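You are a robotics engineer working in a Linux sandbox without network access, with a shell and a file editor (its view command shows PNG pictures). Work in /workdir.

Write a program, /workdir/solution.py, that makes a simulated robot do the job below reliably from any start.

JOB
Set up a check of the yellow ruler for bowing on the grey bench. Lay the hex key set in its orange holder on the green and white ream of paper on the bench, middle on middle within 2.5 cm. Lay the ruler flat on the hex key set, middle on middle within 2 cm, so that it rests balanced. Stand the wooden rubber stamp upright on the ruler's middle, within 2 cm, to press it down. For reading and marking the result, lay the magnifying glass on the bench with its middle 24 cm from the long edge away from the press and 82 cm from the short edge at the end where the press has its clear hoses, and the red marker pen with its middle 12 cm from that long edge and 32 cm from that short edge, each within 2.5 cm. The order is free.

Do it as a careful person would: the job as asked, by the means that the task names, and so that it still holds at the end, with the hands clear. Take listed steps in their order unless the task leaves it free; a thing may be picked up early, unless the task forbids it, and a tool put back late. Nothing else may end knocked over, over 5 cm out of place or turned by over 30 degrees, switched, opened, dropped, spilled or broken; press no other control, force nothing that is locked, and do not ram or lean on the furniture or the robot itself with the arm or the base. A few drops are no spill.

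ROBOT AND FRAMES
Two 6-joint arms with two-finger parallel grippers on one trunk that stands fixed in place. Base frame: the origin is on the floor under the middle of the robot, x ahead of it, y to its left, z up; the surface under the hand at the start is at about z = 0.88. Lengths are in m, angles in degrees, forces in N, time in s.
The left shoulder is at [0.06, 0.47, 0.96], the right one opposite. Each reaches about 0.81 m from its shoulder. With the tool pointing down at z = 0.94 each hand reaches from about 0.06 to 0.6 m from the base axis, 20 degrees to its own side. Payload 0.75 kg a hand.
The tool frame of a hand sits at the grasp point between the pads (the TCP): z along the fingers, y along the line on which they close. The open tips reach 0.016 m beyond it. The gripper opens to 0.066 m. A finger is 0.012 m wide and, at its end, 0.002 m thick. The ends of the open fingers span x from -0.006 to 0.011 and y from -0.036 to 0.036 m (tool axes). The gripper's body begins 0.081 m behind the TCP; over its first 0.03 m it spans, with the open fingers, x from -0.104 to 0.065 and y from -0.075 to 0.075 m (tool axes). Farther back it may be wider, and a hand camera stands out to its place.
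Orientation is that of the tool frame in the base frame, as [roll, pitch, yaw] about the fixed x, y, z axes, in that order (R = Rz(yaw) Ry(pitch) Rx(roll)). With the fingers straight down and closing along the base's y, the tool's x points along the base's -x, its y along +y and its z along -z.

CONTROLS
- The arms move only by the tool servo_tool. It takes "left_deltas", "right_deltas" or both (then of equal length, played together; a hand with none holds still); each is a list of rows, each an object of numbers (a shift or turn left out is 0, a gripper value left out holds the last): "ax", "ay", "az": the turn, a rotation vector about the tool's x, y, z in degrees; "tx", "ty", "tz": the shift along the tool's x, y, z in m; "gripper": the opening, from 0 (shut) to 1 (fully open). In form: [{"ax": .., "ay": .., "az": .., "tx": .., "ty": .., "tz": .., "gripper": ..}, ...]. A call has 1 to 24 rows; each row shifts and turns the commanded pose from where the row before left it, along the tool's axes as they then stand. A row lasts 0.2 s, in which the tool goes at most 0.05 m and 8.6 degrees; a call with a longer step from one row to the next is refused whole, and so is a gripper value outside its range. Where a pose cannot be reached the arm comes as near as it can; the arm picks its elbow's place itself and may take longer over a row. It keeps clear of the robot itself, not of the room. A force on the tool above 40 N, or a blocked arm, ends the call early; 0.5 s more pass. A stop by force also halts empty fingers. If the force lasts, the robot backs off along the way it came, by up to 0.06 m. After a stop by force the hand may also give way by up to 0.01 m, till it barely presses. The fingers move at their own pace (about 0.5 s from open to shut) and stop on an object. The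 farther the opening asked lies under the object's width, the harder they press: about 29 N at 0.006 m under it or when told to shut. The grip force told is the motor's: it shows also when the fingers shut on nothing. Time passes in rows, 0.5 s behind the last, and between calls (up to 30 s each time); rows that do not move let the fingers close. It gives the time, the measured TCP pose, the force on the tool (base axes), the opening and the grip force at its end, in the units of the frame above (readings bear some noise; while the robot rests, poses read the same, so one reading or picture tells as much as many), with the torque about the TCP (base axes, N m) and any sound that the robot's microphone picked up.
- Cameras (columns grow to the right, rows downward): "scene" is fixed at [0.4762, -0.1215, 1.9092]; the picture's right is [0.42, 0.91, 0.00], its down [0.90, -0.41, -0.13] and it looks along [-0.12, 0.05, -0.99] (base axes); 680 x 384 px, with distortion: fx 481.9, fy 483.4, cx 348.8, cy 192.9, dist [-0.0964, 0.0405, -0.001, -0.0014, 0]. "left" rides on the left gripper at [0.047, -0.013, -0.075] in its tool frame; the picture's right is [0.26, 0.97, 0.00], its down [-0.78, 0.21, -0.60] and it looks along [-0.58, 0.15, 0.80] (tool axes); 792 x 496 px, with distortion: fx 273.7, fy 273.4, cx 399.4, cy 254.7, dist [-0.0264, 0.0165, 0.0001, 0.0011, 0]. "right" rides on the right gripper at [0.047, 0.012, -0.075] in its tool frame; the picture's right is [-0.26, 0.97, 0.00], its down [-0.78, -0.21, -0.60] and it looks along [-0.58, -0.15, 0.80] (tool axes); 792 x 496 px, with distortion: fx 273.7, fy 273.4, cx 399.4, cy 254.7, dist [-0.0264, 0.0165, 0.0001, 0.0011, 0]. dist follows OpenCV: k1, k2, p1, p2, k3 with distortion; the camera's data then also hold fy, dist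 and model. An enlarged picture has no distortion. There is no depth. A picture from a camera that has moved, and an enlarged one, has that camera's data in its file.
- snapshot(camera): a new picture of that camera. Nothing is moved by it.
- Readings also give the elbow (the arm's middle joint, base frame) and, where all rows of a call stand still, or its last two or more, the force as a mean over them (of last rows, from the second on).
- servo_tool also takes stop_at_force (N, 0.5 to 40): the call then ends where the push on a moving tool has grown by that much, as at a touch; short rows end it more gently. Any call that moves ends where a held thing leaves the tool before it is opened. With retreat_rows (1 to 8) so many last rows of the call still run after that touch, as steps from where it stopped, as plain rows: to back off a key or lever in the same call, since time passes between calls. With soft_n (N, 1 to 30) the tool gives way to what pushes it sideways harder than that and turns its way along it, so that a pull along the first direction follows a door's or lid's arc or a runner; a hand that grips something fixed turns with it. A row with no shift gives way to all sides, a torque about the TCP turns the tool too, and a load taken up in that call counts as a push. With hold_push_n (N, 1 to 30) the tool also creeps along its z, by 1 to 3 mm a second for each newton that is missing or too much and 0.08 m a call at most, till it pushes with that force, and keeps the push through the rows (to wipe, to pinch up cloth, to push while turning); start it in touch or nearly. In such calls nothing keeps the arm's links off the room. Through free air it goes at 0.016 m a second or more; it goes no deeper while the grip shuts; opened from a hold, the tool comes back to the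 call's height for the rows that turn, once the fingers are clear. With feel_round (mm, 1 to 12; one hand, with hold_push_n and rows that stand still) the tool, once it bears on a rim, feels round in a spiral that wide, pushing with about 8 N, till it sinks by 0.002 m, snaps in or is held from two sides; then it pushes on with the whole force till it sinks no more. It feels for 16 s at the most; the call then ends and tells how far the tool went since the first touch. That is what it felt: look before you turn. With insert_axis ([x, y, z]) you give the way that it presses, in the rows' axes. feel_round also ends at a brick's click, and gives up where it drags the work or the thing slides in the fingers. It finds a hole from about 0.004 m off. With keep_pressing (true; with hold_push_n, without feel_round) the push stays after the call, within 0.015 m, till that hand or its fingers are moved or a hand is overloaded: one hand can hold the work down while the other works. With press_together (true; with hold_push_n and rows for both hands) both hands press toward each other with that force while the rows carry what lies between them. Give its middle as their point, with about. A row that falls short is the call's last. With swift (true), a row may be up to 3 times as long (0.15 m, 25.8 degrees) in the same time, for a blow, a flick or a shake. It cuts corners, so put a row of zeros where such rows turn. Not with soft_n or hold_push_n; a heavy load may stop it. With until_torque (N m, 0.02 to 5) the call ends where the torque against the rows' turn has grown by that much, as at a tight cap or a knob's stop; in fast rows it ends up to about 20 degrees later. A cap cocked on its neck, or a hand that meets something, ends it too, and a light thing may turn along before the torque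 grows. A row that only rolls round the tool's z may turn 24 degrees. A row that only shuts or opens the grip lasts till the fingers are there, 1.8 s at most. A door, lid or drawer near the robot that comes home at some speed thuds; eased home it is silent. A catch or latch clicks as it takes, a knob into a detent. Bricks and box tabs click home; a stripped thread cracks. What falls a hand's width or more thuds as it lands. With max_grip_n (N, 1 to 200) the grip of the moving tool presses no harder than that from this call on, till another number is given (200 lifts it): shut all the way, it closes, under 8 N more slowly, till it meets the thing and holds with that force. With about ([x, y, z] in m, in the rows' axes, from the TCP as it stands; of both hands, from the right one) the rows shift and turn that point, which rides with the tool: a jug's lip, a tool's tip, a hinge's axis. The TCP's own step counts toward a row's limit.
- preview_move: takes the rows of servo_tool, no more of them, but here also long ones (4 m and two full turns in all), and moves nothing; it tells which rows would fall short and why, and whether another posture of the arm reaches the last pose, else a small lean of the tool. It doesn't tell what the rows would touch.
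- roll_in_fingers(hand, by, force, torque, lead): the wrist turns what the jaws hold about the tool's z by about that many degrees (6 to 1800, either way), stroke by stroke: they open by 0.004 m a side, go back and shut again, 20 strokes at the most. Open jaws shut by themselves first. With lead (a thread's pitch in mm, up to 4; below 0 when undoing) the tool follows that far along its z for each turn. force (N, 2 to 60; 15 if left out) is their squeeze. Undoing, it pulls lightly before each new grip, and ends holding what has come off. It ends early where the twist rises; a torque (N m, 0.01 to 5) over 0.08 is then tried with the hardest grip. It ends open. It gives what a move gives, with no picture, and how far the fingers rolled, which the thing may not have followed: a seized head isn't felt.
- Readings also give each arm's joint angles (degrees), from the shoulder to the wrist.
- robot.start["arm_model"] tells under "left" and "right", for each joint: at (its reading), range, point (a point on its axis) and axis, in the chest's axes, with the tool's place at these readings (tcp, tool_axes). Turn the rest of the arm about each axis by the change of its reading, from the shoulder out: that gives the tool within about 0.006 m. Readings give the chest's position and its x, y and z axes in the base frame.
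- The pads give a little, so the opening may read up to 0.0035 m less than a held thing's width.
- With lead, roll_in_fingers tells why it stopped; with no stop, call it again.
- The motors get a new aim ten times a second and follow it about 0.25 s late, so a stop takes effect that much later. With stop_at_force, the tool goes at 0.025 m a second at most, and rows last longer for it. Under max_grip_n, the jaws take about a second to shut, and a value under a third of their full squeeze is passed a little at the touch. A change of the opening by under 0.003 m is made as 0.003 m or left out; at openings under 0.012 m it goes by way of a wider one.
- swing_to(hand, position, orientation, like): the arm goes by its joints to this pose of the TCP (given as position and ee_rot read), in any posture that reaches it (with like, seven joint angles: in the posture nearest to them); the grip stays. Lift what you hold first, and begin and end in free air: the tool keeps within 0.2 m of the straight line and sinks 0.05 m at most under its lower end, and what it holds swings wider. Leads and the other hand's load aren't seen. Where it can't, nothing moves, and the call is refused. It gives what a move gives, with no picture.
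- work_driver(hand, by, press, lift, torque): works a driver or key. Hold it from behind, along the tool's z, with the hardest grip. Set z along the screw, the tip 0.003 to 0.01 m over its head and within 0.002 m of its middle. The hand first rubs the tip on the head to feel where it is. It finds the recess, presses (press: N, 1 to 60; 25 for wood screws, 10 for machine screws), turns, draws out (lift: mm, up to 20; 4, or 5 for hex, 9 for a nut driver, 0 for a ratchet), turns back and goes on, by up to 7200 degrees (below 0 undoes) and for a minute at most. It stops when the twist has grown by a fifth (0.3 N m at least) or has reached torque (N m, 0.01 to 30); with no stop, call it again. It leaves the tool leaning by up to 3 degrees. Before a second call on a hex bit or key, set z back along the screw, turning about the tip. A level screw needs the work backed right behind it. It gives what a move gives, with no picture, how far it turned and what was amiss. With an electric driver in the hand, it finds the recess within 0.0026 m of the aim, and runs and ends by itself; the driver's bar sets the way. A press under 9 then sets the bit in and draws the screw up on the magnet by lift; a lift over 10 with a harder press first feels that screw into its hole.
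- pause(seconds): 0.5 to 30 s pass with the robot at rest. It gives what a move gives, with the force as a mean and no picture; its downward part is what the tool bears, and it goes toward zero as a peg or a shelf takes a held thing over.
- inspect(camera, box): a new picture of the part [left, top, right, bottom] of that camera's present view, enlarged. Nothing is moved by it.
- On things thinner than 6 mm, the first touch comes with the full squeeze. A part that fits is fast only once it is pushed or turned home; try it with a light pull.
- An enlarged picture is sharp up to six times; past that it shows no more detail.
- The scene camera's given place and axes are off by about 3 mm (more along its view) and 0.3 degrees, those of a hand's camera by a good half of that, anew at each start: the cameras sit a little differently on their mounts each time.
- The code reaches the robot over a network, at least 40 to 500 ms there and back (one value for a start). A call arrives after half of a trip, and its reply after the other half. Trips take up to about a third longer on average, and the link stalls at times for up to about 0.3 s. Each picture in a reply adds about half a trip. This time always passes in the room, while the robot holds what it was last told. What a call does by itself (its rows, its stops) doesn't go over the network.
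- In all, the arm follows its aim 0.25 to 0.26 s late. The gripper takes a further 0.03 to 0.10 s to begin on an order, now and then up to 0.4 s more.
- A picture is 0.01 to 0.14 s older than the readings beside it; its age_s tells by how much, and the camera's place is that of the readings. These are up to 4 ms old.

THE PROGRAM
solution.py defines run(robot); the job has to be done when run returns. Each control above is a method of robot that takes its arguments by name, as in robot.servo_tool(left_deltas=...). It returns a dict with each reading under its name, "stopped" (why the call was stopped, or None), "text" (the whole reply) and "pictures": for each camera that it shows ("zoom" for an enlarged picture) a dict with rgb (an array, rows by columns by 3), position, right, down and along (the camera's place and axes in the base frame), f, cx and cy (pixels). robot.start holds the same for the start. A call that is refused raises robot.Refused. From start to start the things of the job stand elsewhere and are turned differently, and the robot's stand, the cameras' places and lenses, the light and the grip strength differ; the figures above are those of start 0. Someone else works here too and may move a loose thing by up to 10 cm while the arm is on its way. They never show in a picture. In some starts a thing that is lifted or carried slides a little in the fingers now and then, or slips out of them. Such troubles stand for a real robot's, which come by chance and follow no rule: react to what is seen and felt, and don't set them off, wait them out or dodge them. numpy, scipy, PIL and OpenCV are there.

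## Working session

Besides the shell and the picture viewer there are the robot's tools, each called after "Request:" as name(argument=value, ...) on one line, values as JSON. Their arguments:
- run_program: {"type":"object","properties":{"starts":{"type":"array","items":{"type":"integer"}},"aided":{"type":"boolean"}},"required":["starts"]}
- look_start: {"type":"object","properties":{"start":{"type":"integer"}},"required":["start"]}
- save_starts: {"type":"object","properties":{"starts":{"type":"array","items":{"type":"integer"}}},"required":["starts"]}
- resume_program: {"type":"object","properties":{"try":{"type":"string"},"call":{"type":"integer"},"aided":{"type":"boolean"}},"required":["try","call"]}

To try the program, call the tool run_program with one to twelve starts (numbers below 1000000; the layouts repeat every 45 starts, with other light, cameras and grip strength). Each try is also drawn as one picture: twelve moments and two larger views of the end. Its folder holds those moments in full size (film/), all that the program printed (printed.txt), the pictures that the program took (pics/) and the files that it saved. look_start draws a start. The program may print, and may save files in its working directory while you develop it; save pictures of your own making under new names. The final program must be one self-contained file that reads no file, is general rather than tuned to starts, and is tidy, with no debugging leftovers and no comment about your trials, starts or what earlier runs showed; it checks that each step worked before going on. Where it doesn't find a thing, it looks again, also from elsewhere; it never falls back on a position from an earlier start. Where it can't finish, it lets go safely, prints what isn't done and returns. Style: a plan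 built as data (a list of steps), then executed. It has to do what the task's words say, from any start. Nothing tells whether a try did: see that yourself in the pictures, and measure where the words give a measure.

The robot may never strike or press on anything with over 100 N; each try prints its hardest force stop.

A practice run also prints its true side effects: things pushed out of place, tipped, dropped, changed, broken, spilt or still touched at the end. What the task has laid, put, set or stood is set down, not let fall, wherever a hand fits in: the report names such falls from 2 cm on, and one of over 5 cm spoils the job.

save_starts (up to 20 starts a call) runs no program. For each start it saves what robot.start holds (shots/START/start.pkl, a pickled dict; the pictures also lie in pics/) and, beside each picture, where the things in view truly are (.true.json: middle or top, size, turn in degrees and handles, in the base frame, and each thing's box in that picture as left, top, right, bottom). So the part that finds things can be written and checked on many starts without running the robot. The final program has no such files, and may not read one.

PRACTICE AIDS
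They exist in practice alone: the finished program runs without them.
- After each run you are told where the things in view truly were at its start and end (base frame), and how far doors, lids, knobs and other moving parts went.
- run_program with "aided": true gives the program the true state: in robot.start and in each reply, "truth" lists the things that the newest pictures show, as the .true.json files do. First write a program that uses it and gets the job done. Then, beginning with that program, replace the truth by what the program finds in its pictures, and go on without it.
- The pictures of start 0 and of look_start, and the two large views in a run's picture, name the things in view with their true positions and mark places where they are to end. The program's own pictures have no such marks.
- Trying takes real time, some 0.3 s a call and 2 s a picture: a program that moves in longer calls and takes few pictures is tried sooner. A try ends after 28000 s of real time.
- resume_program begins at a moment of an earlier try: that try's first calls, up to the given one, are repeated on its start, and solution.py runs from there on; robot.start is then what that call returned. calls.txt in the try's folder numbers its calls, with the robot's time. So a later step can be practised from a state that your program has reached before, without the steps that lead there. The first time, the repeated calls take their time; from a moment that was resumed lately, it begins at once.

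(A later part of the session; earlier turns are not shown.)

```bash
cd /workdir && cat src/a_geometry.py src/b_things.py
```

```text
"""Sets up a check of the ruler for bowing: hex key set on the ream, ruler on the hex key set,
stamp on the ruler, and the magnifying glass and the marker at their places on the bench.

The scene camera finds the things and the bench's edges.  Each hand camera is then matched to
that scene, which tells how far the arm truly is from its readings.  All places are in the base
frame as the scene camera sees it; lengths are in metres, angles in radians.
"""
from collections import namedtuple

import cv2
import numpy as np
from scipy.spatial import ConvexHull, QhullError
from scipy.spatial.transform import Rotation

# ------------------------------------------------------------------------------------ geometry

DEG = np.pi / 180
UP = np.array([0.0, 0.0, 1.0])
BENCH_Z = 0.88


class Trouble(Exception):
    """A step did not work out."""


def turn_about(axis, angle):
    """Rotation matrices about the x (0), y (1) or z (2) axis, for one angle or many."""
    angle = np.asarray(angle, float)
    i, j = (axis + 1) % 3, (axis + 2) % 3
    matrix = np.zeros(angle.shape + (3, 3))
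    matrix[..., axis, axis] = 1
    matrix[..., i, i] = matrix[..., j, j] = np.cos(angle)
    matrix[..., j, i] = np.sin(angle)
    matrix[..., i, j] = -np.sin(angle)
    return matrix


def pose_of(position, rotation=np.eye(3)):
    """Poses are 4 x 4 matrices; leading axes broadcast."""
    position, rotation = np.asarray(position, float), np.asarray(rotation, float)
    pose = np.zeros(np.broadcast_shapes(position.shape[:-1], rotation.shape[:-2]) + (4, 4))
    pose[..., :3, :3], pose[..., :3, 3], pose[..., 3, 3] = rotation, position, 1
    return pose


def inverse(pose):
    back = np.swapaxes(pose[..., :3, :3], -1, -2)
    return pose_of(-(back @ pose[..., :3, 3:])[..., 0], back)


def apply(pose, points):
    return points @ np.swapaxes(pose[..., :3, :3], -1, -2) + pose[..., None, :3, 3]


def shifted(pose, shift):
    return pose_of(pose[..., :3, 3] + shift, pose[..., :3, :3])


def twisted(pose, twist):
    """The pose shifted by twist[:3] and turned about its own origin by twist[3:], in base axes."""
    turn = Rotation.from_rotvec(twist[..., 3:].reshape(-1, 3)).as_matrix().reshape(twist.shape[:-1] + (3, 3))
    return pose_of(pose[..., :3, 3] + twist[..., :3], turn @ pose[..., :3, :3])


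def twist_between(start, end):
    return np.r_[end[:3, 3] - start[:3, 3], Rotation.from_matrix(end[:3, :3] @ start[:3, :3].T).as_rotvec()]


def heading(pose):
    return np.arctan2(pose[..., 1, 0], pose[..., 0, 0])


def wrapped(angle, period=2 * np.pi):
    return (angle + period / 2) % period - period / 2


def apart(a, b):
    """Horizontal distance between two poses."""
    return np.linalg.norm(a[..., :2, 3] - b[..., :2, 3], axis=-1)


def cross_matrix(v):
    return np.cross(np.eye(3), v)


def grid(*axes):
    return np.stack(np.meshgrid(*axes, indexing="ij"), -1).reshape(-1, len(axes))


# -------------------------------------------------------------------------------------- things

class Solid:
    """A convex part: its faces for distances and hiding, its edges for outlines."""

    def __init__(self, corners, tint=None):
        hull = ConvexHull(corners)
        self.tint, self.corners = tint, corners[hull.vertices]
        self.faces = np.unique(hull.equations.round(6), axis=0)
        edges = []
        for face, neighbours in enumerate(hull.neighbors):
            for k, other in enumerate(neighbours):
                normals = hull.equations[[face, other], :3]
                if other > face and normals[0] @ normals[1] < 0.9999:
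                    edges.append([*corners[np.delete(hull.simplices[face], k)], *normals])
        self.edges = np.array(edges)

    def distance(self, points):
        return (points @ self.faces[:, :3].T + self.faces[:, 3]).max(-1)

    def entry(self, eye, points):
        """Where the rays from the eye (0) through the points (1) enter the part; infinite if they miss it."""
        start = self.faces[:, :3] @ eye + self.faces[:, 3]
        slope = (points - eye) @ self.faces[:, :3].T
        slope[np.abs(slope) < 1e-12] = 1e-12
        at = -start / slope
        enter = np.where(slope < 0, at, 0).max(1)
        leave = np.where(slope >= 0, at, np.inf).min(1)
        return np.where((enter < leave) & (leave > 0), enter, np.inf)

    def outline(self, eye):
        """Start, end and outward direction of the edges that bound the part as seen from the eye."""
        facing = np.einsum("ijk,ik->ij", self.edges[:, 2:], eye - self.edges[:, 0]) > 0
        edges = self.edges[facing[:, 0] != facing[:, 1]]
        return edges[:, 0], edges[:, 1], edges[:, 2] + edges[:, 3]


class Patch:
    """A level patch of colour, given by its border, anticlockwise from above."""

    def __init__(self, border, height, tint):
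        self.tint, self.corners = tint, np.c_[border, np.full(len(border), height)]

    def outline(self, eye):
        count = len(self.corners) - 1 if eye[2] > self.corners[0, 2] else 0
        start, end = self.corners[:count], self.corners[1:count + 1]
        return start, end, np.cross(end - start, UP)


def block(x, y, z, tint=None):
    return Solid(grid(x, y, z), tint)


def turned(axis, profile, tint, centre=(0, 0, 0), sides=16, squash=1.0):
    """A body of revolution about the x or z axis, from (place along the axis, radius) pairs."""
    angle = np.arange(sides) * 2 * np.pi / sides
    rings = [np.c_[np.full(sides, at), radius * np.cos(angle), squash * radius * np.sin(angle)]
             for at, radius in profile]
    return Solid(np.roll(np.vstack(rings), axis, 1) + centre, tint)


class Shape:
    """A kind of thing, with its long side along x and its middle at the origin.  Its rests are the ways
    it can lie on a level surface: as it should, or toppled."""

    def __init__(self, size, solids, patches=(), toppled=()):
        self.size, self.solids, self.rests = np.array(size), solids, [np.eye(3), *toppled]
        self.seen = [part for part in (*solids, *patches) if part.tint]
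        self.corners = np.vstack([part.corners for part in (*solids, *patches)])
        self.bounds = self.corners.min(0), self.corners.max(0)
        points = np.vstack([self.corners] + [
            np.linspace(start, end, int(np.linalg.norm(end - start) / 0.008) + 2)
            for solid in solids for start, end in solid.edges[:, :2]])
        points = points[np.argsort(-np.linalg.norm(points / (np.ptp(points, axis=0) + 1e-6), axis=1))]
        self.skin = points[np.unique(points // 0.012, axis=0, return_index=True)[1]]

    def lying_at(self, x, y, yaw, support=BENCH_Z, rest=np.eye(3)):
        height = support - (self.corners @ rest[2]).min()
        return pose_of(np.stack(np.broadcast_arrays(x, y, height), -1), turn_about(2, yaw) @ rest)

    def rest_near(self, pose):
        return max(self.rests, key=lambda rest: rest[2] @ pose[2, :3])

    def levelled(self, pose, support):
        rest = self.rest_near(pose)
        return self.lying_at(*pose[:2, 3], heading(pose[:3, :3] @ rest.T), support, rest)


REAM, HEX, RULER = "ream of paper", "hex key set", "ruler"
STAMP, GLASS, MARKER = "rubber stamp", "magnifying glass", "marker pen"
SHAPES = {
    REAM: Shape((0.300, 0.212, 0.0525), [block((-0.15, 0.15), (-0.106, 0.106), (-0.02625, 0.02625))], [
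        Patch([(0.003, 0.0135), (0.1485, 0.0135), (0.1485, 0.105), (-0.1485, 0.105), (-0.1485, 0.0135),
               (-0.0755, 0.0135), (-0.0755, 0.076), (0.003, 0.076), (0.003, 0.0135)], 0.02625, "green"),
        Patch([(-0.148, 0.01), (-0.148, -0.1045), (0.148, -0.1045), (0.148, 0.01)], 0.02625, "white")]),
    HEX: Shape((0.105, 0.036, 0.028), [
        block((-0.052, 0.052), (0.0125, 0.018), (-0.014, 0.014), "orange"),
        block((-0.052, 0.052), (-0.018, -0.0125), (-0.014, 0.014), "orange"),
        block((-0.051, 0.051), (-0.0165, 0.0165), (-0.0135, 0.0135))], toppled=[turn_about(0, 90 * DEG)]),
    RULER: Shape((0.312, 0.034, 0.003), [block((-0.156, 0.156), (-0.017, 0.017), (-0.0015, 0.0015), "yellow")]),
    STAMP: Shape((0.062, 0.032, 0.078), [
        Solid(np.vstack([grid((-0.0305, 0.0305), (-0.0128, 0.0128), (-0.036, -0.0235)),
                         grid((-0.0285, 0.0285), (-0.0148, 0.0148), (-0.036, -0.0235)),
                         grid((-0.0285, 0.0285), (-0.0128, 0.0128), [-0.0215])]), "wood"),
        block((-0.027, 0.027), (-0.0152, 0.0152), (-0.039, -0.03)),
        turned(2, [(-0.0215, 0.008), (-0.003, 0.007)], "wood"),
        turned(2, [(-0.003, 0.007), (0.0125, 0.0132), (0.0195, 0.0154), (0.0255, 0.0157), (0.0313, 0.0135),
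                   (0.0356, 0.0088), (0.039, 0.002)], "wood")],
        toppled=[turn_about(0, 90 * DEG), turn_about(1, 107 * DEG)]),
    GLASS: Shape((0.190, 0.083, 0.018), [
        turned(2, [(-0.005, 0.0415), (0.005, 0.0415)], "dark", (-0.0535, 0, 0), 24),
        turned(0, [(-0.013, 0.0085), (0.015, 0.0085)], "dark", squash=0.72),
        turned(0, [(0.015, 0.0085), (0.06, 0.0125), (0.084, 0.012), (0.092, 0.008), (0.095, 0.002)], "dark",
               squash=0.72)]),
    MARKER: Shape((0.135, 0.020, 0.018), [
        turned(0, [(-0.0675, 0.007), (-0.063, 0.0092), (-0.021, 0.0092)], "red"),
        turned(0, [(-0.018, 0.009), (0.0595, 0.009)], "white"),
        turned(0, [(0.0595, 0.0087), (0.0675, 0.0087)], "red")]),
}


# Set down like this, on an edge of its back, the key holder drops flat.
HOLDER_ON_EDGE = turn_about(0, 35 * DEG)


class Thing:
    def __init__(self, shape, pose):
        self.shape, self.pose = shape, pose

    def distance(self, points):
        """How far the points lie outside it; only roughly where that is far."""
        local = (points - self.pose[:3, 3]) @ self.pose[:3, :3]
        distance = np.maximum(self.shape.bounds[0] - local, local - self.shape.bounds[1]).max(-1)
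        near = distance < 0.04
        distance[near] = np.maximum(distance[near], np.min([solid.distance(local[near])
                                                            for solid in self.shape.solids], 0))
        return distance

    def entry(self, eye, points, but=None):
        back = inverse(self.pose)
        eye, points = apply(back, eye[None])[0], apply(back, points)
        return np.min([np.full(len(points), np.inf)]
                      + [solid.entry(eye, points) for solid in self.shape.solids if solid is not but], 0)

    def surface(self, places, side=1):
        """Height of its top (side 1) or its underside (side -1) at those places; infinitely far where it isn't."""
        far = self.pose[:3, 3] + 100 * side * UP
        return far[2] - 100 * side * self.entry(far, np.c_[places[:, :2], np.full(len(places), self.pose[2, 3])])

    def underside(self):
        corners = apply(self.pose, self.shape.corners)
        places = grid(*(np.arange(corners[:, k].min(), corners[:, k].max(), 0.003) for k in (0, 1)))
        heights = self.surface(places, -1)
        return np.vstack([np.c_[places, heights][np.isfinite(heights)], corners[corners[:, 2].argmin()]])

    def lies_on(self, other):
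        """Whether it lies on the other, or closely over it, by more than a few millimetres."""
        underside = self.underside()
        tops = np.array([other.surface(underside + shift) for shift in grid((-0.003, 0.003), (-0.003, 0.003), [0])])
        return (np.abs(underside[:, 2] - tops - 0.012) < 0.018).all(0).sum() > 3

    def is_level(self):
        return self.shape.rest_near(self.pose)[2] @ self.pose[2, :3] > np.cos(1.5 * DEG)

    def is_holder_on_its_side(self):
        return self.shape is SHAPES[HEX] and abs(self.pose[2, 1]) > 0.7

    def top(self):
        return apply(self.pose, self.shape.corners)[:, 2].max()

    def bottom(self):
        return apply(self.pose, self.shape.corners)[:, 2].min()


def ground(places, things):
    """Height of the highest surface at those places."""
    return np.max([np.full(len(places), BENCH_Z)] + [thing.surface(places) for thing in things], 0)


def settled(shape, pose, supports):
    """The pose in which the thing comes to rest on the supports, with its middle staying over its place.
    If it is about to tip lengthwise, it does."""
    for _ in range(5):
        underside = Thing(shape, pose).underside()
        lifts = np.c_[underside[:, :2] - pose[:2, 3], ground(underside, supports) - underside[:, 2]]
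        planes = ConvexHull(np.vstack([lifts, grid((-1, 1), (-1, 1), [-10])])).equations
        planes = planes[planes[:, 2] > 0.01]
        planes /= -planes[:, 2:3]
        slopes = planes[:, :2] @ pose[:2, 0] + pose[2, 0]
        rise_x, rise_y, _, lift = planes[(planes[:, 3] - 0.006 * np.abs(slopes)).argmin()]
        pose = twisted(pose, np.r_[0, 0, lift, np.clip(np.arctan((rise_y, -rise_x)), -0.5, 0.5), 0])
    return pose


FULL_OPENING = 0.066
TIP = 0.016
# Sections of a finger: how far behind the tip, inner face, outer face, least x, greatest x.
FINGER_BULK = [(0.000, 0.000, 0.002, -0.004, 0.008), (0.055, 0.006, 0.025, -0.020, 0.026),
               (0.070, 0.008, 0.028, -0.024, 0.032), (0.097, 0.008, 0.028, -0.020, 0.022)]
FINGER_AS_SEEN = [(0.000, -0.0004, 0.0022, -0.001, 0.0086), (0.025, 0.0022, 0.0136, -0.0101, 0.0134),
                  (0.070, 0.0068, 0.0342, -0.0266, 0.0221)]


def fingers(sections, opening, margin=0.0, tint=None):
    """That part of both fingers in the tool frame, grown by the margin."""
    corners = np.vstack([
        grid((low - margin, high + margin), (inner - margin, outer + margin), [TIP - back + margin * (back == 0)])
        for back, inner, outer, low, high in sections]) + (0, opening / 2, 0)
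    return [Solid(corners, tint), Solid(corners * (1, -1, 1), tint)]
```

```bash
cd /workdir && sed -n '1,200p' runs/045_start288/dev.txt | cut -c1-220 | sed -n '20,110p'
```

```text
[22 t32]     settled in 2 [ 0.5 -0.6  1.  -0.2 -0.  -0.1] trim [ 0.2 -0.3 -0.7  1.4 -0.5 -1.3]
[23 t33]       line [-0.2  0.2 -6.3] off [-0.2  0.1  0.6 -0.2 -0.   0.1]
[24 t34]       line [ 0.   0.1 -6.9] off [-0.  -1.2  0.  -0.3 -0.   0.1]
[25 t35]       line [-0.1  1.4 -6.3] off [-0.9 -1.1  0.4 -0.3  0.  -0.3]
[26 t35]   look v7 reach 22 share 0.99 moved [-0.2 -0.2 -0.  -0.  -0.1  0.1] sd [0.7 0.4 0.6 0.2 0.1 0.2] grey [117. 126. 126.]
[26 t35]     shares {'hex': 1.0, 'mar': 0.95} target moved [-0.1 -0.   0. ]
[27 t37]       line [1.1 1.1 0. ] off [ 0.6  0.4 -0.1  0.1 -0.1  0.4]
[27 t37]     settled in 1 [ 0.6  0.4 -0.1  0.1 -0.1  0.4] trim [ 0.2 -0.3 -0.7  1.4 -0.5 -1.3]
[28 t38]       line [-0.2 -0.1 -7.8] off [ 0.4 -0.1 -0.2 -0.1 -0.2  0.2]
[29 t39]       line [-0.6 -0.1 -7.5] off [ 0.2  0.1 -0.5 -0.1 -0.2  0.2]
[30 t40]       line [-0.4 -0.3 -7.3] off [-0.1 -0.1 -0.4  0.1 -0.1 -0. ]
[31 t41]       line [ 0.1  0.1 -0.6] off [-0.6 -0.  -0.6  0.1  0.1 -0.1]
[31 t41]     settled in 1 [-0.6 -0.  -0.6  0.1  0.1 -0.1] trim [ 0.2 -0.3 -0.7  1.4 -0.5 -1.3]
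[32 t42]     grip 0.0 -> 35.4 f 32.5 moved [ 0.2  0.2  0.  -0.  -0.1  0.1]
[34 t49]   travelled left off [-2.   0.5  8.6  0.2  0.2 -0. ] q [-40.  34.  59.  -5.  55.   4.]
[35 t49]     check v8 {'rea': 1.0, 'rul': 0.91, 'rub': 1.0, 'mag': 1.0}
[36 t49]   look v9 reach 38 share 0.97 moved [-0.3  1.2  0.7  0.  -0.1 -0. ] sd [1.2 1.2 1.  0.4 0.3 0.3] grey [ 96. 103. 103.]
[36 t49]     shares {'rea': 0.94} target moved [-0. -0.  0.]
[36 t49]     load v10 share 0.9191302060068227 change in tool axes [-0.6 -0.  -0.1  0.  -0.   0. ] width 35.4
[37 t51]       line [ 1.9 -1.3  0. ] off [-0.2  0.2 -3.7  0.2  0.4  0.2]
[41 t56]     settled in 5 [-0.4  0.1 -0.  -0.   0.1  0.1] trim [ 0.3 -1.8 -3.3 -0.4  1.8 -1.6]
[42 t57]       line [ 0.2 -0.  -7.9] off [-0.8  0.3 -0.9  0.1  0.2 -0.1]
[43 t58]       line [ 1.  -0.3 -6.9] off [ 0.1  0.3  1.  -0.1  0.  -0.1]
[44 t58]   look v11 reach 20 share 0.98 moved [-0.1  0.4 -0.1 -0.  -0.   0. ] sd [1.2 0.9 0.8 0.3 0.3 0.3] grey [ 96. 105. 105.]
[44 t58]     shares {'rea': 0.98} target moved [-0. -0.  0.]
[44 t58]     load v12 share 0.9608075796746531 change in tool axes [-0.   0.  -0.   0.   0.  -0.1] width 35.4
[45 t59]       line [-0.  -0.7  0. ] off [ 0.3  0.4 -0.7 -0.1  0.2  0. ]
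[45 t59]     settled in 1 [ 0.3  0.4 -0.7 -0.1  0.2  0. ] trim [ 0.3 -1.8 -3.3 -0.4  1.8 -1.6]
[46 t60]       line [-0.3 -0.4 -6.3] off [-0.5 -0.1 -0.2  0.   0.1  0. ]
[47 t61]       line [0.5 0.1 0. ] off [-0.8 -0.5 -0.3 -0.1  0.2 -0.1]
[47 t61]     settled in 1 [-0.8 -0.5 -0.3 -0.1  0.2 -0.1] trim [ 0.3 -1.8 -3.3 -0.4  1.8 -1.6]
[54 t69]     touch z [ 7.5  5.2  3.6  3.3  2.1 -1.4 -1.3 -1.3] xy [ 0.7 -0.6]
[56 t71]     grip 48.0 -> 48.4 f 0.0 moved [ 0.  -0.1  0.2  0.  -0.   0. ]
[57 t73]       line [-0. -0. 28.] off [-0.7 -0.3 -0.9 -0.3  0.   0.1]
[59 t81]   travelled left off [-0.7 -0.4 -0.6  0.  -0.   0.3] q [-76. -31. 108.  -4. 101.  -6.]
[67 t82] survey v13  rea:0.520,0.053,0.880,177 rul:0.374,-0.091,0.880,0 rub:0.323,-0.199,0.880,-0 mag:0.325,-0.448,0.880,0 mar:0.303,0.363,0.880,-0 hex:0.520,0.054,0.932,-44
[67 t82]    miss {'hex': 1, 'mar': 169, 'rul': 206, 'mag': 194}
[67 t82] MOVE marker pen left cost 0.1 lean 0 up 1 roll 0 s 2 to [332.3 196.3 889.2] yaw -3
[67 t82] >>> The left hand carries the marker pen.
[68 t92]     grip 40.0 -> 40.3 f 0.0 moved [ 0.5 -1.1  0.2  0.3 -0.2 -0.1]
[69 t96]   travelled left off [ 0.6  0.3 63.6 -0.   0.3 -0.1] q [-21. -15. 120.  -4.  74. -20.]
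[70 t96]     check v14 {'rea': 1.0, 'rul': 0.9, 'rub': 1.0, 'mag': 1.0, 'mar': 0.93, 'hex': 0.82}
[71 t96]   look v15 reach 25 share 0.98 moved [ 1.2 -0.3  1.3 -0.  -0.  -0.1] sd [0.8 1.4 1.4 0.4 0.2 0.1] grey [ 98. 106. 106.]
[71 t96]     shares {'mar': 0.91} target moved [-0.1  0.   0.1]
[72 t99]   travelled left off [-0.2  0.2 -0.4  0.   0.1 -0.2] q [-21. -11. 129.  -4.  60. -20.]
[73 t99]     check v16 {'rea': 1.0, 'rul': 0.9, 'rub': 1.0, 'mag': 1.0, 'mar': 0.88, 'hex': 0.74}
[74 t99]   look v17 reach 24 share 0.96 moved [ 0.1 -0.   1.1  0.   0.1 -0. ] sd [1.2 0.8 1.3 0.4 0.2 0.1] grey [124. 133. 133.]
[74 t99]     shares {'mar': 0.77} target moved [-0.4  0.   0.1]
[75 t101]       line [-0.3 -0.1  0. ] off [ 0.2  0.1 -0.2  0.1  0.1 -0. ]
[75 t101]     settled in 1 [ 0.2  0.1 -0.2  0.1  0.1 -0. ] trim [0. 0. 0. 0. 0. 0.]
[76 t102]       line [-0.1 -0.1 -4.7] off [ 0.8 -0.1  0.1  0.1  0.3 -0.1]
[77 t103]       line [-0.9  0.1 -4.8] off [ 0.4  0.1 -0.2  0.1  0.4 -0. ]
[78 t103]   look v18 reach 20 share 0.95 moved [-0.3 -0.2  0.2 -0.   0.  -0. ] sd [1.  0.7 1.1 0.4 0.1 0.1] grey [130. 140. 140.]
[78 t103]     shares {'mar': 0.85} target moved [-0.2  0.   0. ]
[79 t105]       line [-0.2  0.1  0. ] off [-0.2 -0.5 -0.4  0.3  0.2  0. ]
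[79 t105]     settled in 1 [-0.2 -0.5 -0.4  0.3  0.2  0. ] trim [0. 0. 0. 0. 0. 0.]
[80 t106]       line [ 0.1  0.2 -7.8] off [-0.1 -0.1  0.5  0.2  0.1 -0.2]
[81 t107]       line [ 0.2  0.3 -8.3] off [ 0.1 -0.4 -0.1  0.3  0.3 -0.2]
[82 t108]       line [-0.1  0.4  0. ] off [ 0.6 -0.3  0.1  0.  -0.  -0.3]
[82 t108]     settled in 1 [ 0.6 -0.3  0.1  0.  -0.  -0.3] trim [0. 0. 0. 0. 0. 0.]
[87 t114] STOP/SOUND servo_tool stopped in row 2 (left hand): the force on the tool passed its limit at 42 N (the readings are from after the stop); the commanded pose is now the measured one t: 114.0 / left_position: [0
[87 t114]     touch z [8.  6.4 6.2 6.1 6. ] xy [-0.  -0.1]
[87 t114] >>> Trouble: the left arm stopped in row 2 (left hand): the force on the tool passed its limit at 42 N (the readings are from after the stop); the commanded pose is now the measured one.
[89 t120]   travelled left off [ 0.5  1.3 -2.8  0.2 -0.1 -0. ] q [-76. -32. 109.  -4. 101.  -5.]
[97 t122] survey v19  rea:0.520,0.053,0.880,177 rul:0.374,-0.091,0.880,0 rub:0.323,-0.199,0.880,-0 mag:0.325,-0.448,0.880,0 mar:0.303,0.363,0.880,-0 hex:0.520,0.054,0.932,-44
[97 t122]    miss {'hex': 1, 'mar': 169, 'rul': 206, 'mag': 194}
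[97 t122] MOVE marker pen left cost 0.9 lean 0 up 1 roll 0 s -2 to [332.3 196.3 889.2] yaw 177
[97 t122] >>> The left hand carries the marker pen.
[98 t131]     grip 40.0 -> 40.3 f 0.1 moved [ 0.2 -0.6  1.2  0.3 -0.1 -0.1]
[100 t142]   travelled left off [-0.1 -0.2 64.   0.1  0.2 -0.3] q [-22. -16. 121.  -3.  74. 159.]
[101 t142]     check v20 {'rea': 1.0, 'rul': 0.91, 'rub': 1.0, 'mag': 1.0, 'mar': 0.93, 'hex': 0.82}
[102 t142]   look v21 reach 35 share 0.97 moved [ 2.5 -1.9  1.1 -0.1 -0.3 -0. ] sd [2.3 2.2 1.7 0.7 0.7 0.3] grey [121. 130. 131.]
[102 t142]     shares {'mar': 0.96} target moved [-0.  0. -0.]
[103 t145]   travelled left off [-0.2 -0.8 -0.3  0.1  0.2 -0.5] q [-22. -11. 130.  -4.  60. 159.]
[104 t145]     check v22 {'rea': 1.0, 'rul': 0.91, 'rub': 1.0, 'mag': 1.0, 'mar': 0.91, 'hex': 0.82}
[105 t145]   look v23 reach 31 share 0.95 moved [ 0.7 -0.5  0.6 -0.  -0.2 -0. ] sd [2.1 1.4 1.5 0.6 0.7 0.3] grey [140. 152. 152.]
[105 t145]     shares {'mar': 0.84} target moved [-0.4  0.   0.1]
[106 t147]       line [-1.3  1.4  0. ] off [-0.6 -0.3 -1.2  0.   0.1  0. ]
[106 t147]     settled in 1 [-0.6 -0.3 -1.2  0.   0.1  0. ] trim [0. 0. 0. 0. 0. 0.]
[107 t148]       line [ 0.6  0.3 -7.9] off [-0.4 -0.4 -1.6  0.1  0.1 -0. ]
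[108 t148]   look v24 reach 26 share 0.96 moved [ 0.2  0.2  0.7 -0.  -0.2  0. ] sd [2.2 1.2 1.4 0.6 0.7 0.2] grey [122. 132. 132.]
[108 t148]     shares {'mar': 0.82} target moved [-0.2  0.  -0. ]
[109 t149]       line [-0.3  0.3  0. ] off [-0.2 -0.  -0.3  0.   0.   0. ]
[109 t149]     settled in 1 [-0.2 -0.  -0.3  0.   0.   0. ] trim [0. 0. 0. 0. 0. 0.]
[110 t150]       line [ 0.1  0.  -7.3] off [ 0.2 -0.4 -1.4  0.1  0.2  0. ]
[111 t151]       line [-0.1  0.4 -6. ] off [-0.3 -0.1 -0.7  0.   0.3 -0.3]
[112 t152]       line [0.3 0.1 0. ] off [-0.3 -0.1  0.1 -0.1  0.2 -0.2]
[112 t152]     settled in 1 [-0.3 -0.1  0.1 -0.1  0.2 -0.2] trim [0. 0. 0. 0. 0. 0.]
[117 t158] STOP/SOUND servo_tool stopped in row 2 (left hand): the force on the tool passed its limit at 46 N (the readings are from after the stop); the commanded pose is now the measured one t: 157.7 / left_position: [
[117 t158]     touch z [7.4 7.  6.9 6.8 6.7] xy [ 0.1 -0.4]
[117 t158] >>> Trouble: the left arm stopped in row 2 (left hand): the force on the tool passed its limit at 46 N (the readings are from after the stop); the commanded pose is now the measured one.
```

```bash
cd /workdir && cat src/e_arm.py src/f_planner.py
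```

```text
# ---------------------------------------------------------------------------------------- arms

UPPER_ARM, FOREARM, HAND, CRANK = 0.30594, 0.3, 0.1997, np.arctan2(0.06, 0.3)
JOINT_RANGE = DEG * np.array([(-170, -100, 35, -160, 14, -168), (170, 66, 165, 160, 121, 168)])
FRICTION_LAG = DEG * np.array([0.12, 0.5, 0.38, 0.08, 0.17, 0.13])
FRICTION_PER_TORQUE = DEG * np.array([0, 0.07, 0, 0, 0, 0])
SAG_PER_TORQUE = DEG * np.array([0, 0.185, 0.095, 0.8, 0.6, 0])
# Expected sizes of what sets the true tool apart from its readings: joint offsets, flex under the arm's weight,
# a twist of the hand, a shift of the shoulder, and a rest that holds only near the posture where it was seen.
ERROR_SIZES = np.r_[[2.2 * DEG] * 6, DEG * np.array([0.1, 0.5, 1.0, 1.0]), [0.003] * 3, [0.4 * DEG] * 3,
                    [0.007] * 3, [0.0025] * 3, [0.4 * DEG] * 3]


def tool_turn(yaw, lean):
    """Fingers down, then leaning forward by lean, then turned about the vertical by yaw."""
    return turn_about(2, yaw) @ turn_about(1, np.pi - lean)


def in_range(joints):
    return ((joints > JOINT_RANGE[0]) & (joints < JOINT_RANGE[1])).all(-1)


class Kinematics:
    """One arm's geometry, and what has been learnt of its errors.  Joints are always as they are read."""

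    def __init__(self, side):
        self.shoulder = np.array([0.06, 0.47 * side, 0.96])
        self.errors, self.spread = np.zeros(len(ERROR_SIZES)), np.diag(ERROR_SIZES ** 2)
        self.seen_at, self.calibrated = np.zeros(6), False

    def chain(self, joints):
        """The tool's pose as it is read, each joint's axis, and a point on each axis."""
        turn, lift, bend, roll, pitch, spin = np.moveaxis(joints, -1, 0)
        base = turn_about(2, turn)
        elbow = self.shoulder + UPPER_ARM * (base @ turn_about(1, lift + CRANK))[..., 2]
        forearm = base @ turn_about(1, lift + bend) @ turn_about(2, roll)
        wrist = elbow + FOREARM * forearm[..., 2]
        tool = forearm @ turn_about(1, pitch) @ turn_about(2, spin)
        shoulder = np.broadcast_to(self.shoulder, elbow.shape)
        axes = np.stack([base[..., 2], base[..., 1], base[..., 1], forearm[..., 2], forearm[..., 1], tool[..., 2]], -2)
        return (pose_of(wrist + HAND * tool[..., 2], tool), axes,
                np.stack([shoulder, shoulder, elbow, wrist, wrist, wrist], -2))

    def solve(self, pose):
        """The joints at which the tool is read at this pose; the elbow comes out straight where it is too far."""
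        x, y, z = np.moveaxis(pose[..., :3, 3] - HAND * pose[..., :3, 2] - self.shoulder, -1, 0)
        turn = np.arctan2(y, x)
        cosine = (x * x + y * y + z * z - UPPER_ARM ** 2 - FOREARM ** 2) / (2 * UPPER_ARM * FOREARM)
        bend = np.arccos(np.clip(cosine, -1, 1))
        lift = np.arctan2(np.hypot(x, y), z) - np.arctan2(FOREARM * np.sin(bend), UPPER_ARM + FOREARM * np.cos(bend))
        rest = turn_about(1, -lift - bend) @ turn_about(2, -turn) @ pose[..., :3, :3]
        return np.stack([turn, lift - CRANK, bend + CRANK, np.arctan2(rest[..., 1, 2], rest[..., 0, 2]),
                         np.arccos(np.clip(rest[..., 2, 2], -1, 1)), np.arctan2(rest[..., 2, 1], -rest[..., 2, 0])], -1)

    def weight_torques(self, joints):
        pose, axes, points = self.chain(joints)
        loads = [(7.8, points[..., 1:3, :].mean(-2), 2), (7.8, points[..., 2:4, :].mean(-2), 3),
                 (8.8, points[..., 3, :] + 0.08 * pose[..., :3, 2], 6)]
        return sum((axes * np.cross(centre[..., None, :] - points, -weight * UP)).sum(-1) * (np.arange(6) < carriers)
                   for weight, centre, carriers in loads)

    def nearness(self, joints):
        return np.exp(-np.linalg.norm(joints - self.seen_at, axis=-1) / 0.6)

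    def error_effects(self, joints):
        """The tool's twist for a unit of each error."""
        pose, axes, points = self.chain(joints)
        effects = np.zeros(joints.shape[:-1] + (6, len(ERROR_SIZES)))
        effects[..., :3, :6] = np.swapaxes(np.cross(axes, pose[..., None, :3, 3] - points), -1, -2)
        effects[..., 3:, :6] = np.swapaxes(axes, -1, -2)
        effects[..., 6:10] = effects[..., 1:5] * self.weight_torques(joints)[..., None, 1:5]
        effects[..., :3, 10:13] = effects[..., 3:, 13:16] = pose[..., :3, :3]
        effects[..., :3, 16:19] = np.eye(3)
        effects[..., 19:] = np.eye(6) * self.nearness(joints)[..., None, None]
        return effects

    def true_pose(self, joints):
        return twisted(self.chain(joints)[0], self.error_effects(joints) @ self.errors)

    def joints_for(self, pose, rounds=3):
        """The joints at which the tool truly is at this pose."""
        joints = self.solve(pose)
        for _ in range(rounds):
            joints = self.solve(twisted(pose, -self.error_effects(joints) @ self.errors))
        return joints

    def expect(self, joints, eye):
        """Readies the estimate for a look from here.  Returns how the errors move a camera at that place."""
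        keep = np.r_[np.ones(19), np.full(6, self.nearness(joints))]
        self.errors, self.seen_at = keep * self.errors, joints
        self.spread = np.outer(keep, keep) * self.spread + np.diag((1.02 - keep ** 2) * (keep < 1) * ERROR_SIZES ** 2)
        lever = np.eye(6)
        lever[:3, 3:] = -cross_matrix(eye - self.chain(joints)[0][:3, 3])
        return lever @ self.error_effects(joints)

    def learn(self, effects, twist, information):
        """Takes in that the camera was fitted by this twist, with this information matrix."""
        shared = self.spread @ effects.T
        prior = effects @ shared
        self.errors = self.errors + shared @ np.linalg.solve(prior, twist)
        self.spread = self.spread - shared @ information @ np.linalg.solve(np.eye(6) + prior @ information, shared.T)
        self.calibrated = True


class Arm(Kinematics):
    """Moves one arm so that its tool truly gets where it is sent."""

    def __init__(self, robot, hand):
        side = 1 if hand == "left" else -1
        super().__init__(side)
        self.robot, self.hand = robot, hand
        self.rest_pose = pose_of((0.10, 0.28 * side, 1.12), tool_turn(-70 * DEG * side, 0))
        self.lookouts = [pose_of((x, y * side, z), tool_turn(yaw * DEG * side, lean * DEG)) for x, y, z, yaw, lean in (
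            (0.33, 0.15, 1.10, -25, -10), (0.28, 0.40, 1.14, 0, -15), (0.24, 0.10, 1.12, -60, -15))]
        self.joints = self.width = self.mount = None
        self.read(robot.start)
        self.restart_from(self.chain(self.joints)[0])

    @property
    def pose(self):
        return self.true_pose(self.joints)

    def read(self, reply):
        turn = Rotation.from_euler("xyz", reply[self.hand + "_ee_rot"], degrees=True).as_matrix()
        self.joints = self.solve(pose_of(reply[self.hand + "_position"], turn))
        self.width = reply[self.hand + "_width"]

    def restart_from(self, command):
        self.command, self.way, self.trim = command, np.zeros(6), np.zeros(6)

    def run_rows(self, rows):
        """A stop makes the arm's pose the commanded one, and the arm has sagged from that when it is read."""
        for first in range(0, len(rows), 24):
            reply = self.robot.servo_tool(**{self.hand + "_deltas": rows[first:first + 24]})
            self.read(reply)
            if reply["stopped"]:
                self.restart_from(self.chain(self.joints - 0.65 * SAG_PER_TORQUE * self.weight_torques(self.joints))[0])
                raise Trouble(f"the {self.hand} arm {reply['stopped']}")

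    def follow(self, path, speed=0.03):
        """Goes along a path of joints, by at most speed metres a row, aiming ahead of friction and weight."""
        rows, last = [], self.joints
        for joints in path:
            self.way = np.where(np.abs(joints - last) > 0.03 * DEG, np.sign(joints - last), self.way)
            torques = self.weight_torques(joints)
            aim = (joints + (FRICTION_LAG + FRICTION_PER_TORQUE * np.abs(torques)) * self.way
                   - SAG_PER_TORQUE * torques + self.trim)
            start, twist = self.command, twist_between(self.command, self.chain(aim)[0])
            count = int(max(np.linalg.norm(twist[:3]) / speed, np.linalg.norm(twist[3:]) / (7 * DEG))) + 1
            for part in range(count):
                step = twist.reshape(2, 3) / count @ self.command[:3, :3]
                rows.append(dict(zip(("tx", "ty", "tz", "ax", "ay", "az"), map(float, (*step[0], *step[1] / DEG)))))
                self.command = twisted(start, twist * (part + 1) / count)
            last = joints
        self.run_rows(rows + [{"tx": 0.0}])

    def line_to(self, pose, speed=0.012):
        start = self.pose
        twist = twist_between(start, pose)
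        count = int(np.linalg.norm(twist[:3]) / speed) + 1
        self.follow(self.joints_for(twisted(start, np.linspace(0, twist, count + 1)[1:])))

    def sink_to(self, pose):
        """Goes down there in short stretches, so that it presses only lightly on anything that it meets."""
        start = self.pose
        twist = twist_between(start, pose)
        for part in np.linspace(0, twist, int(abs(twist[2]) / 0.009) + 2)[1:]:
            before = self.pose[2, 3]
            self.line_to(twisted(start, part))
            if self.pose[2, 3] > max(start[2, 3] + part[2] + 0.01, before - 0.003):
                raise Trouble(f"something is in the {self.hand} hand's way down")

    def settle_at(self, pose, within=0.0012):
        """Goes there, and corrects what the soft joints leave over."""
        joints = self.joints_for(pose)
        self.line_to(pose)
        for _ in range(4):
            twist = twist_between(self.pose, pose)
            if np.linalg.norm(twist[:3] * (1, 1, 0.6)) < within and np.linalg.norm(twist[3:]) < 0.7 * DEG:
                break
            self.trim = np.clip(self.trim + 0.7 * (joints - self.joints), -0.8 * DEG, 0.8 * DEG)
            self.follow([joints])

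    def lower_till_touch(self, pose, beyond):
        """Sinks in small steps toward the pose, and at most that far beyond it, till the readings stop following.
        Returns whether they did.  A touch that comes early needs more proof."""
        step, heights = 0.002, [self.pose[2, 3] - pose[2, 3]]
        for rise in np.arange(heights[0] - step, -beyond, -step):
            self.follow([self.joints_for(shifted(pose, rise * UP))])
            heights.append(self.pose[2, 3] - pose[2, 3])
            behind = heights[-1] - rise
            if (len(heights) > 2 and heights[-3] - heights[-1] < 0.8 * step
                    and behind > np.interp(heights[-1], (0.002, 0.007), (0.003, 0.009))):
                return True
        return False

    def push(self, start, shift):
        """Moves from that pose by the shift, aiming ahead by as much as the resistance calls for, within bounds."""
        length = np.linalg.norm(shift)
        for aim in np.arange(0.004, length + 0.03, 0.004):
            self.follow([self.joints_for(shifted(start, shift * aim / length))])
            progress = (self.pose[:3, 3] - start[:3, 3]) @ shift / length
            if progress > length or aim - progress > 0.03:
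                break

    def ease_off(self, rise=0.0):
        """Stops pressing: tells the tool to be where it is, or that much higher."""
        self.follow([self.joints_for(shifted(self.pose, rise * UP)) if rise else self.joints])

    def grip(self, opening):
        self.run_rows([{"gripper": float(np.clip(opening / FULL_OPENING, 0, 1))}, {"tx": 0.0}])

    def swing_to(self, pose):
        angles = Rotation.from_matrix(pose[:3, :3]).as_euler("xyz", degrees=True)
        self.read(self.robot.swing_to(hand=self.hand, position=pose[:3, 3].tolist(), orientation=angles.tolist()))
        self.restart_from(pose)

    def picture(self):
        """The hand camera's view, placed where it is thought to be, with the fingers as blockers."""
        view = View(self.robot.snapshot(camera=self.hand)["pictures"][self.hand])
        if self.mount is None:
            view.pose = inverse(self.chain(self.joints)[0]) @ view.pose
            self.mount = self.measure_mount(view)
        view.pose = self.pose @ self.mount
        view.blockers = [Thing(Shape((0, 0, 0), fingers(FINGER_BULK, self.width, 0.003)), self.pose)]
        return view

    def measure_mount(self, view):
        """The camera's true pose on the hand, from how it sees the fingertips; the view is in the tool frame."""
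        view.grey = np.full(3, np.percentile(view.image.mean(-1), 65))
        tips = Thing(Shape((0.1, 0, 0), fingers(FINGER_AS_SEEN[:2], self.width, tint="dark")
                           + fingers(FINGER_AS_SEEN[1:], self.width)), np.eye(4))
        share = fit_thing(view, tips, [], np.diag([0.0017] * 3 + [0] * 3) ** 2, 16)
        return inverse(tips.pose) @ view.pose if share > 0.6 else view.pose

    def bulk(self):
        """The hand and the forearm, roughly, for what they hide from the scene camera."""
        elbow, wrist = self.chain(self.joints)[2][2:4]
        box = grid((-0.05, 0.05), (-0.05, 0.05), (-0.05, 0.05))
        hand = apply(self.pose, np.vstack([1.15 * HAND_POINTS, finger_points(FULL_OPENING)]))
        return Thing(Shape((0, 0, 0), [Solid(hand), Solid(np.vstack([box + elbow, box + wrist])),
                                       Solid(np.vstack([box + elbow, box + self.shoulder]))]), np.eye(4))

# ------------------------------------------------------------------------------------- planning

# How each thing is taken across its long side: its width there, the height of the pinch above its middle, how
# far the tips reach below the pinch, places along it, how far from the best one (the first) is still good, and
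# by how many degrees the hand may be rolled about it to keep off a neighbour.
Grip = namedtuple("Grip", "width height depths places leeway rolls")
GRIPS = {
    HEX: Grip(0.036, 0.005, (0.009, 0.002), (0, -0.015, 0.015, -0.03, 0.03, -0.042, 0.042), 0.025, (0, -11, 11)),
    RULER: Grip(0.034, 0.0, (0.0015,), (0, *(0.015 * k for k in range(-9, 10) if k)), 0.035, (0,)),
    STAMP: Grip(0.031, 0.024, (0.011,), (0,), 1.0, (0,)),
    GLASS: Grip(0.018, 0.0, (0.009,), (0.008, 0.02, 0.03), 0.02, (0,)),
    MARKER: Grip(0.018, 0.0, (0.009,), (0, -0.03, 0.02, 0.035, -0.045, 0.05, -0.058, 0.06), 0.045, (0, -20, 20)),
}
HAND_POINTS = np.vstack([
    grid((-0.025, 0.025), np.linspace(-0.075, 0.075, 7), [-0.081]),
    grid((0.033, 0.062), (-0.028, 0, 0.028), (-0.06, -0.085)), grid([0.065], (-0.028, 0.028), [-0.11]),
    grid((-0.065, -0.104), (-0.03, 0, 0.03), [-0.081]), grid((-0.05, 0.05), (-0.04, 0.04), (-0.15, -0.2))])
# A move brings a thing to its end pose, with the tool at the grasp (a pose in the thing's frame).  It carries
# the thing, or slides it with the shut fingertips.
Move = namedtuple("Move", "cost arm name grasp end slides", defaults=[False])
NO_MOVE = Move(np.inf, None, None, None, None)


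def finger_points(opening):
    profile = np.array(FINGER_BULK)
    back = np.array([0, 0.008, 0.016, 0.025, 0.035, 0.045, 0.055, 0.07])
    outer, low, high = (np.interp(back, profile[:, 0], profile[:, k]) for k in (2, 3, 4))
    return np.vstack([np.c_[x, side * (opening / 2 + outer), TIP - back] for x in (low, high) for side in (-1, 1)])


def overlap(name):
    """How far the tips reach below the thing's top."""
    return SHAPES[name].size[2] / 2 - GRIPS[name].height + GRIPS[name].depths[0]


def excess(value, scale):
    return (np.maximum(value, 0) / scale) ** 2


def room(points, things):
    """For each row of points, how far they stay from the things."""
    least = np.full(points.shape[:-2], 0.04)
    for thing in things:
        least = np.minimum(least, thing.distance(points).min(-1))
    return least


def room_beside(points, levels, things):
    """The same, for just those things that rise above each row's level."""
    least = np.full(len(points), 0.04)
    for thing in things:
        beside = thing.top() > levels + 0.002
        least[beside] = np.minimum(least[beside], room(points[beside], [thing]))
    return least


def cheapest(moves):
    """NO_MOVE if none is possible."""
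    return min([NO_MOVE, *moves], key=lambda move: move.cost)


def grasps_of(name, pose=np.eye(4)):
    """Poses of the tool in the thing's frame that come from above when it lies like that, and a cost for each.
    The stamp is taken by its knob, which is the same from all sides, and a toppled key holder by its upper rail."""
    grip, thing = GRIPS[name], Thing(SHAPES[name], pose)
    turns, leans = (np.arange(0, 360, 15), 105) if name == STAMP else ((0, 180), 45)
    place, depth, turn, lean, roll = grid(grip.places, grip.depths, turns, np.arange(-leans, leans + 1, 7.5), grip.rolls).T
    turn, lean, roll = turn * DEG, lean * DEG, roll * DEG
    costs = ((place - grip.places[0]) / grip.leeway) ** 2 + 1.0 * (depth < grip.depths[0])
    depth = np.minimum(depth, thing.shape.size[2] / 2 + grip.height - (grip.width / 2 + 0.005) * np.abs(np.sin(roll)))
    slant = lean * (name != STAMP)
    corner = np.maximum(0.006 - depth / 2, 0) * np.clip(slant / (15 * DEG), -1, 1)
    back = (depth - (0.006 - np.abs(corner)) * np.abs(np.sin(slant))) / np.cos(slant)
    pinch = np.c_[0.002 + corner, 0 * back, TIP - back]
    grasps = (pose_of(np.c_[place, 0 * place, 0 * place + grip.height], turn_about(0, roll) @ tool_turn(turn, lean))
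              @ pose_of(-pinch))
    if thing.is_holder_on_its_side():
        grasps = pose_of((0, 0.007, 0), thing.shape.rests[1].T) @ grasps
    tools = pose @ grasps
    usable = ((room(apply(tools, HAND_POINTS), [thing]) > 0.004) & (tools[:, 2, 2] < -np.cos(66 * DEG))
              & (np.abs(tools[:, 2, 1]) < 0.5)
              & (apply(tools, finger_points(grip.width + 0.006))[..., 2].min(1) > thing.bottom() - 0.0015))
    return grasps[usable], costs[usable]


def is_sideways(grasps):
    """Whether the fingers close on the thing's top and bottom."""
    return np.abs(grasps[..., 2, 1]) > 0.7


def presses_on(thing, name):
    """Poses of the shut tool in the thing's frame, with the tips' lowest edge on its top."""
    spot = apply(thing.pose, np.array([(0, 0, -0.029) if name == STAMP else (GRIPS[name].places[0], 0, 0)]))
    yaw, lean = DEG * grid(np.arange(0, 360, 20), (-25, 10, 20, 35)).T
    tools = tips_at((*spot[0, :2], thing.surface(spot)[0]), tool_turn(yaw, lean), 0.002 + 0.006 * np.sign(lean))
    return inverse(thing.pose) @ tools


def tips_at(point, turn, across=0.002):
    """The tool's poses with that place across the tips' ends (along the tool's x) at the point."""
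    return pose_of(point, turn) @ pose_of(-np.stack(np.broadcast_arrays(across, 0, TIP), -1))


def finger_room(tools, opening, levels, obstacles):
    """Room beside the fingers, which work on a thing whose underside is at those levels."""
    points = apply(tools, finger_points(opening))
    return room_beside(points, np.maximum(levels, points[..., 2].min(-1) - 0.004), obstacles)


def borne(tools, levels, obstacles):
    """Whether the support at those levels reaches under the fingertips, so that touching it can be felt."""
    tips = apply(tools, TIP * UP[None])
    tips[:, 0, 2] = levels - 0.002
    return (levels < BENCH_Z + 0.003) | (room(tips, obstacles) < 0.014)


def hand_room(arm, tools, joints, obstacles):
    """Room round the hand's body and the forearm."""
    elbow, wrist = np.moveaxis(arm.chain(joints)[2][..., 2:4, :], -2, 0)
    forearm = np.moveaxis(np.linspace(elbow, wrist, 7), 0, -2) - 0.04 * UP
    points = np.concatenate([apply(tools, HAND_POINTS), forearm], -2)
    return np.minimum(room(points, obstacles), points[..., 2].min(-1) - BENCH_Z)


def hold_costs(arm, name, grasps, poses, obstacles, laying=False, shut=False):
    """How awkward each grasp (rows) is with the thing at each pose (columns); infinite where it won't do.
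    A large table is worked out in parts, which spares memory."""
    if len(grasps) > 1 and len(grasps) * len(poses) > 2000:
        return np.vstack([hold_costs(arm, name, part, poses, obstacles, laying, shut)
                          for part in np.array_split(grasps, 2)])
    tools = poses[None] @ grasps[:, None]
    costs = np.full(tools.shape[:2], np.inf)
    wrists = tools[..., :3, 3] - HAND * tools[..., :3, 2]
    near = (np.linalg.norm(wrists - arm.shoulder, axis=-1) < UPPER_ARM + FOREARM + 0.02) & (tools[..., 2, 2] < -0.4)
    near[near] = (np.abs(arm.solve(tools[near]) - JOINT_RANGE.mean(0)) < np.ptp(JOINT_RANGE, axis=0) / 2 + 0.3).all(-1)
    if not near.any():
        return costs
    rises = (0, 0.015 + (0 if shut else overlap(name)))
    joints, above = (arm.joints_for(shifted(tools[near], rise * UP), 1) for rise in rises)
    reached = in_range(joints) & in_range(above)
    near[near], joints, above = reached, joints[reached], above[reached]
    tools, levels = tools[near], np.broadcast_to(apply(poses, SHAPES[name].corners)[..., 2].min(-1), near.shape)[near]
    beside = finger_room(tools, 0 if shut else GRIPS[name].width, levels, obstacles)
    body = hand_room(arm, tools, joints, obstacles)
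    lean = np.arctan2(-tools[:, 2, 0], -tools[:, 2, 2])
    cost = (excess(56 * DEG - above[:, 2], 12 * DEG) + excess(30 * DEG - joints[:, 4], 15 * DEG)
            + 0.5 * (joints[:, 3] / (70 * DEG)) ** 2 + 0.5 * (joints[:, 5] / (120 * DEG)) ** 2
            + 0.3 * (lean / (45 * DEG)) ** 2 + excess(-lean, 55 * DEG) + 1.5 * (np.abs(tools[:, 2, 1]) > 0.1)
            + excess(0.02 - beside, 0.007) + excess(0.025 - body, 0.012))
    usable = (beside > 0.004) & (body > 0.005) & (borne(tools, levels, obstacles) | (not laying))
    costs[near] = np.where(usable, cost, np.inf)
    return costs


def lying_costs(name, poses, obstacles):
    """How tight it is for the thing at each pose."""
    points = apply(poses, SHAPES[name].skin)
    least = room_beside(points, points[..., 2].min(-1), obstacles)
    return np.where(least > 0.003, excess(0.016 - least, 0.007), np.inf)


def best_move(name, takings, ends, end_costs, obstacles):
    """The best move to any of the ends, and the least cost for each.  takings lists arms with their grasps
    and what each costs to take."""
    moves, least, usable = [], np.full(len(ends), np.inf), np.isfinite(end_costs)
    for arm, grasps, taking in takings:
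        rows = np.argsort(taking)[:min(150 + 15000 // len(ends), np.isfinite(taking).sum())]
        if len(rows) and usable.any():
            costs = (taking[rows, None] + end_costs[usable]
                     + hold_costs(arm, name, grasps[rows], ends[usable], obstacles, laying=True))
            row, column = np.unravel_index(costs.argmin(), costs.shape)
            moves.append(Move(costs.min(), arm, name, grasps[rows[row]], ends[usable][column]))
            least[usable] = np.minimum(least[usable], costs.min(0))
    return cheapest(moves), least


def onward_costs(arms, name, starts, obstacles, ends=None, end_costs=None):
    """For each start (all in one rest), the cost of taking the thing and, if ends are given, of laying it at one."""
    grasps, grasp_costs = grasps_of(name, starts[0])
    best = np.full(len(starts), np.inf)
    for arm in arms:
        costs, rows = grasp_costs, np.arange(len(grasps))
        if ends is not None:
            usable = np.isfinite(end_costs)
            laying = hold_costs(arm, name, grasps, ends[usable], obstacles, laying=True) + end_costs[usable]
            costs = grasp_costs + laying.min(1, initial=np.inf)
            rows = np.argsort(costs)[:min(24, np.isfinite(costs).sum())]
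        taking = costs[rows, None] + hold_costs(arm, name, grasps[rows], starts, obstacles)
        best = np.minimum(best, taking.min(0, initial=np.inf))
    return best


def route(arm, goal, load, obstacles, floor):
    """Joints along a low way to the goal, or to above it where it is tight there.  The hand and its load
    (points in the tool frame) pass over the floor and over everything by a margin."""
    start, end = arm.joints, arm.joints_for(goal)
    count = int(max(apart(arm.pose, goal) / 0.015, np.abs(end - start).max() / (4 * DEG))) + 3
    points = np.vstack([load, HAND_POINTS])
    poses = arm.true_pose(np.linspace(start, end, count))
    poses[:, 2, 3] = np.linspace(arm.pose[2, 3], goal[2, 3], count)
    for _ in range(120):
        spots = apply(poses, points)
        tight = np.minimum(room(spots, obstacles), spots[..., 2].min(-1) - floor) < 0.021
        far = arm.joints_for(poses, 1)[:, 2] < JOINT_RANGE[0, 2] - 2 * DEG
        if not (tight | far).any():
            break
        tight, far = (np.convolve(flags, np.ones(5))[2:-2] > 0 for flags in (tight, far))
        poses[tight, 2, 3] += 0.004
        poses[far, :2, 3] += 0.005 * (arm.shoulder - poses[far, :3, 3] + HAND * poses[far, :3, 2])[:, :2]
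    rise = twist_between(arm.pose, poses[0])
    rising = twisted(arm.pose, np.linspace(0, rise, int(rise[2] / 0.01) + 2))[1:-1]
    path = arm.joints_for(np.array([*rising, *poses]))
    if tight.any() or np.abs(np.diff(path, axis=0)).max() > 45 * DEG:
        raise Trouble(f"there is no free way for the {arm.hand} hand")
    return path
```

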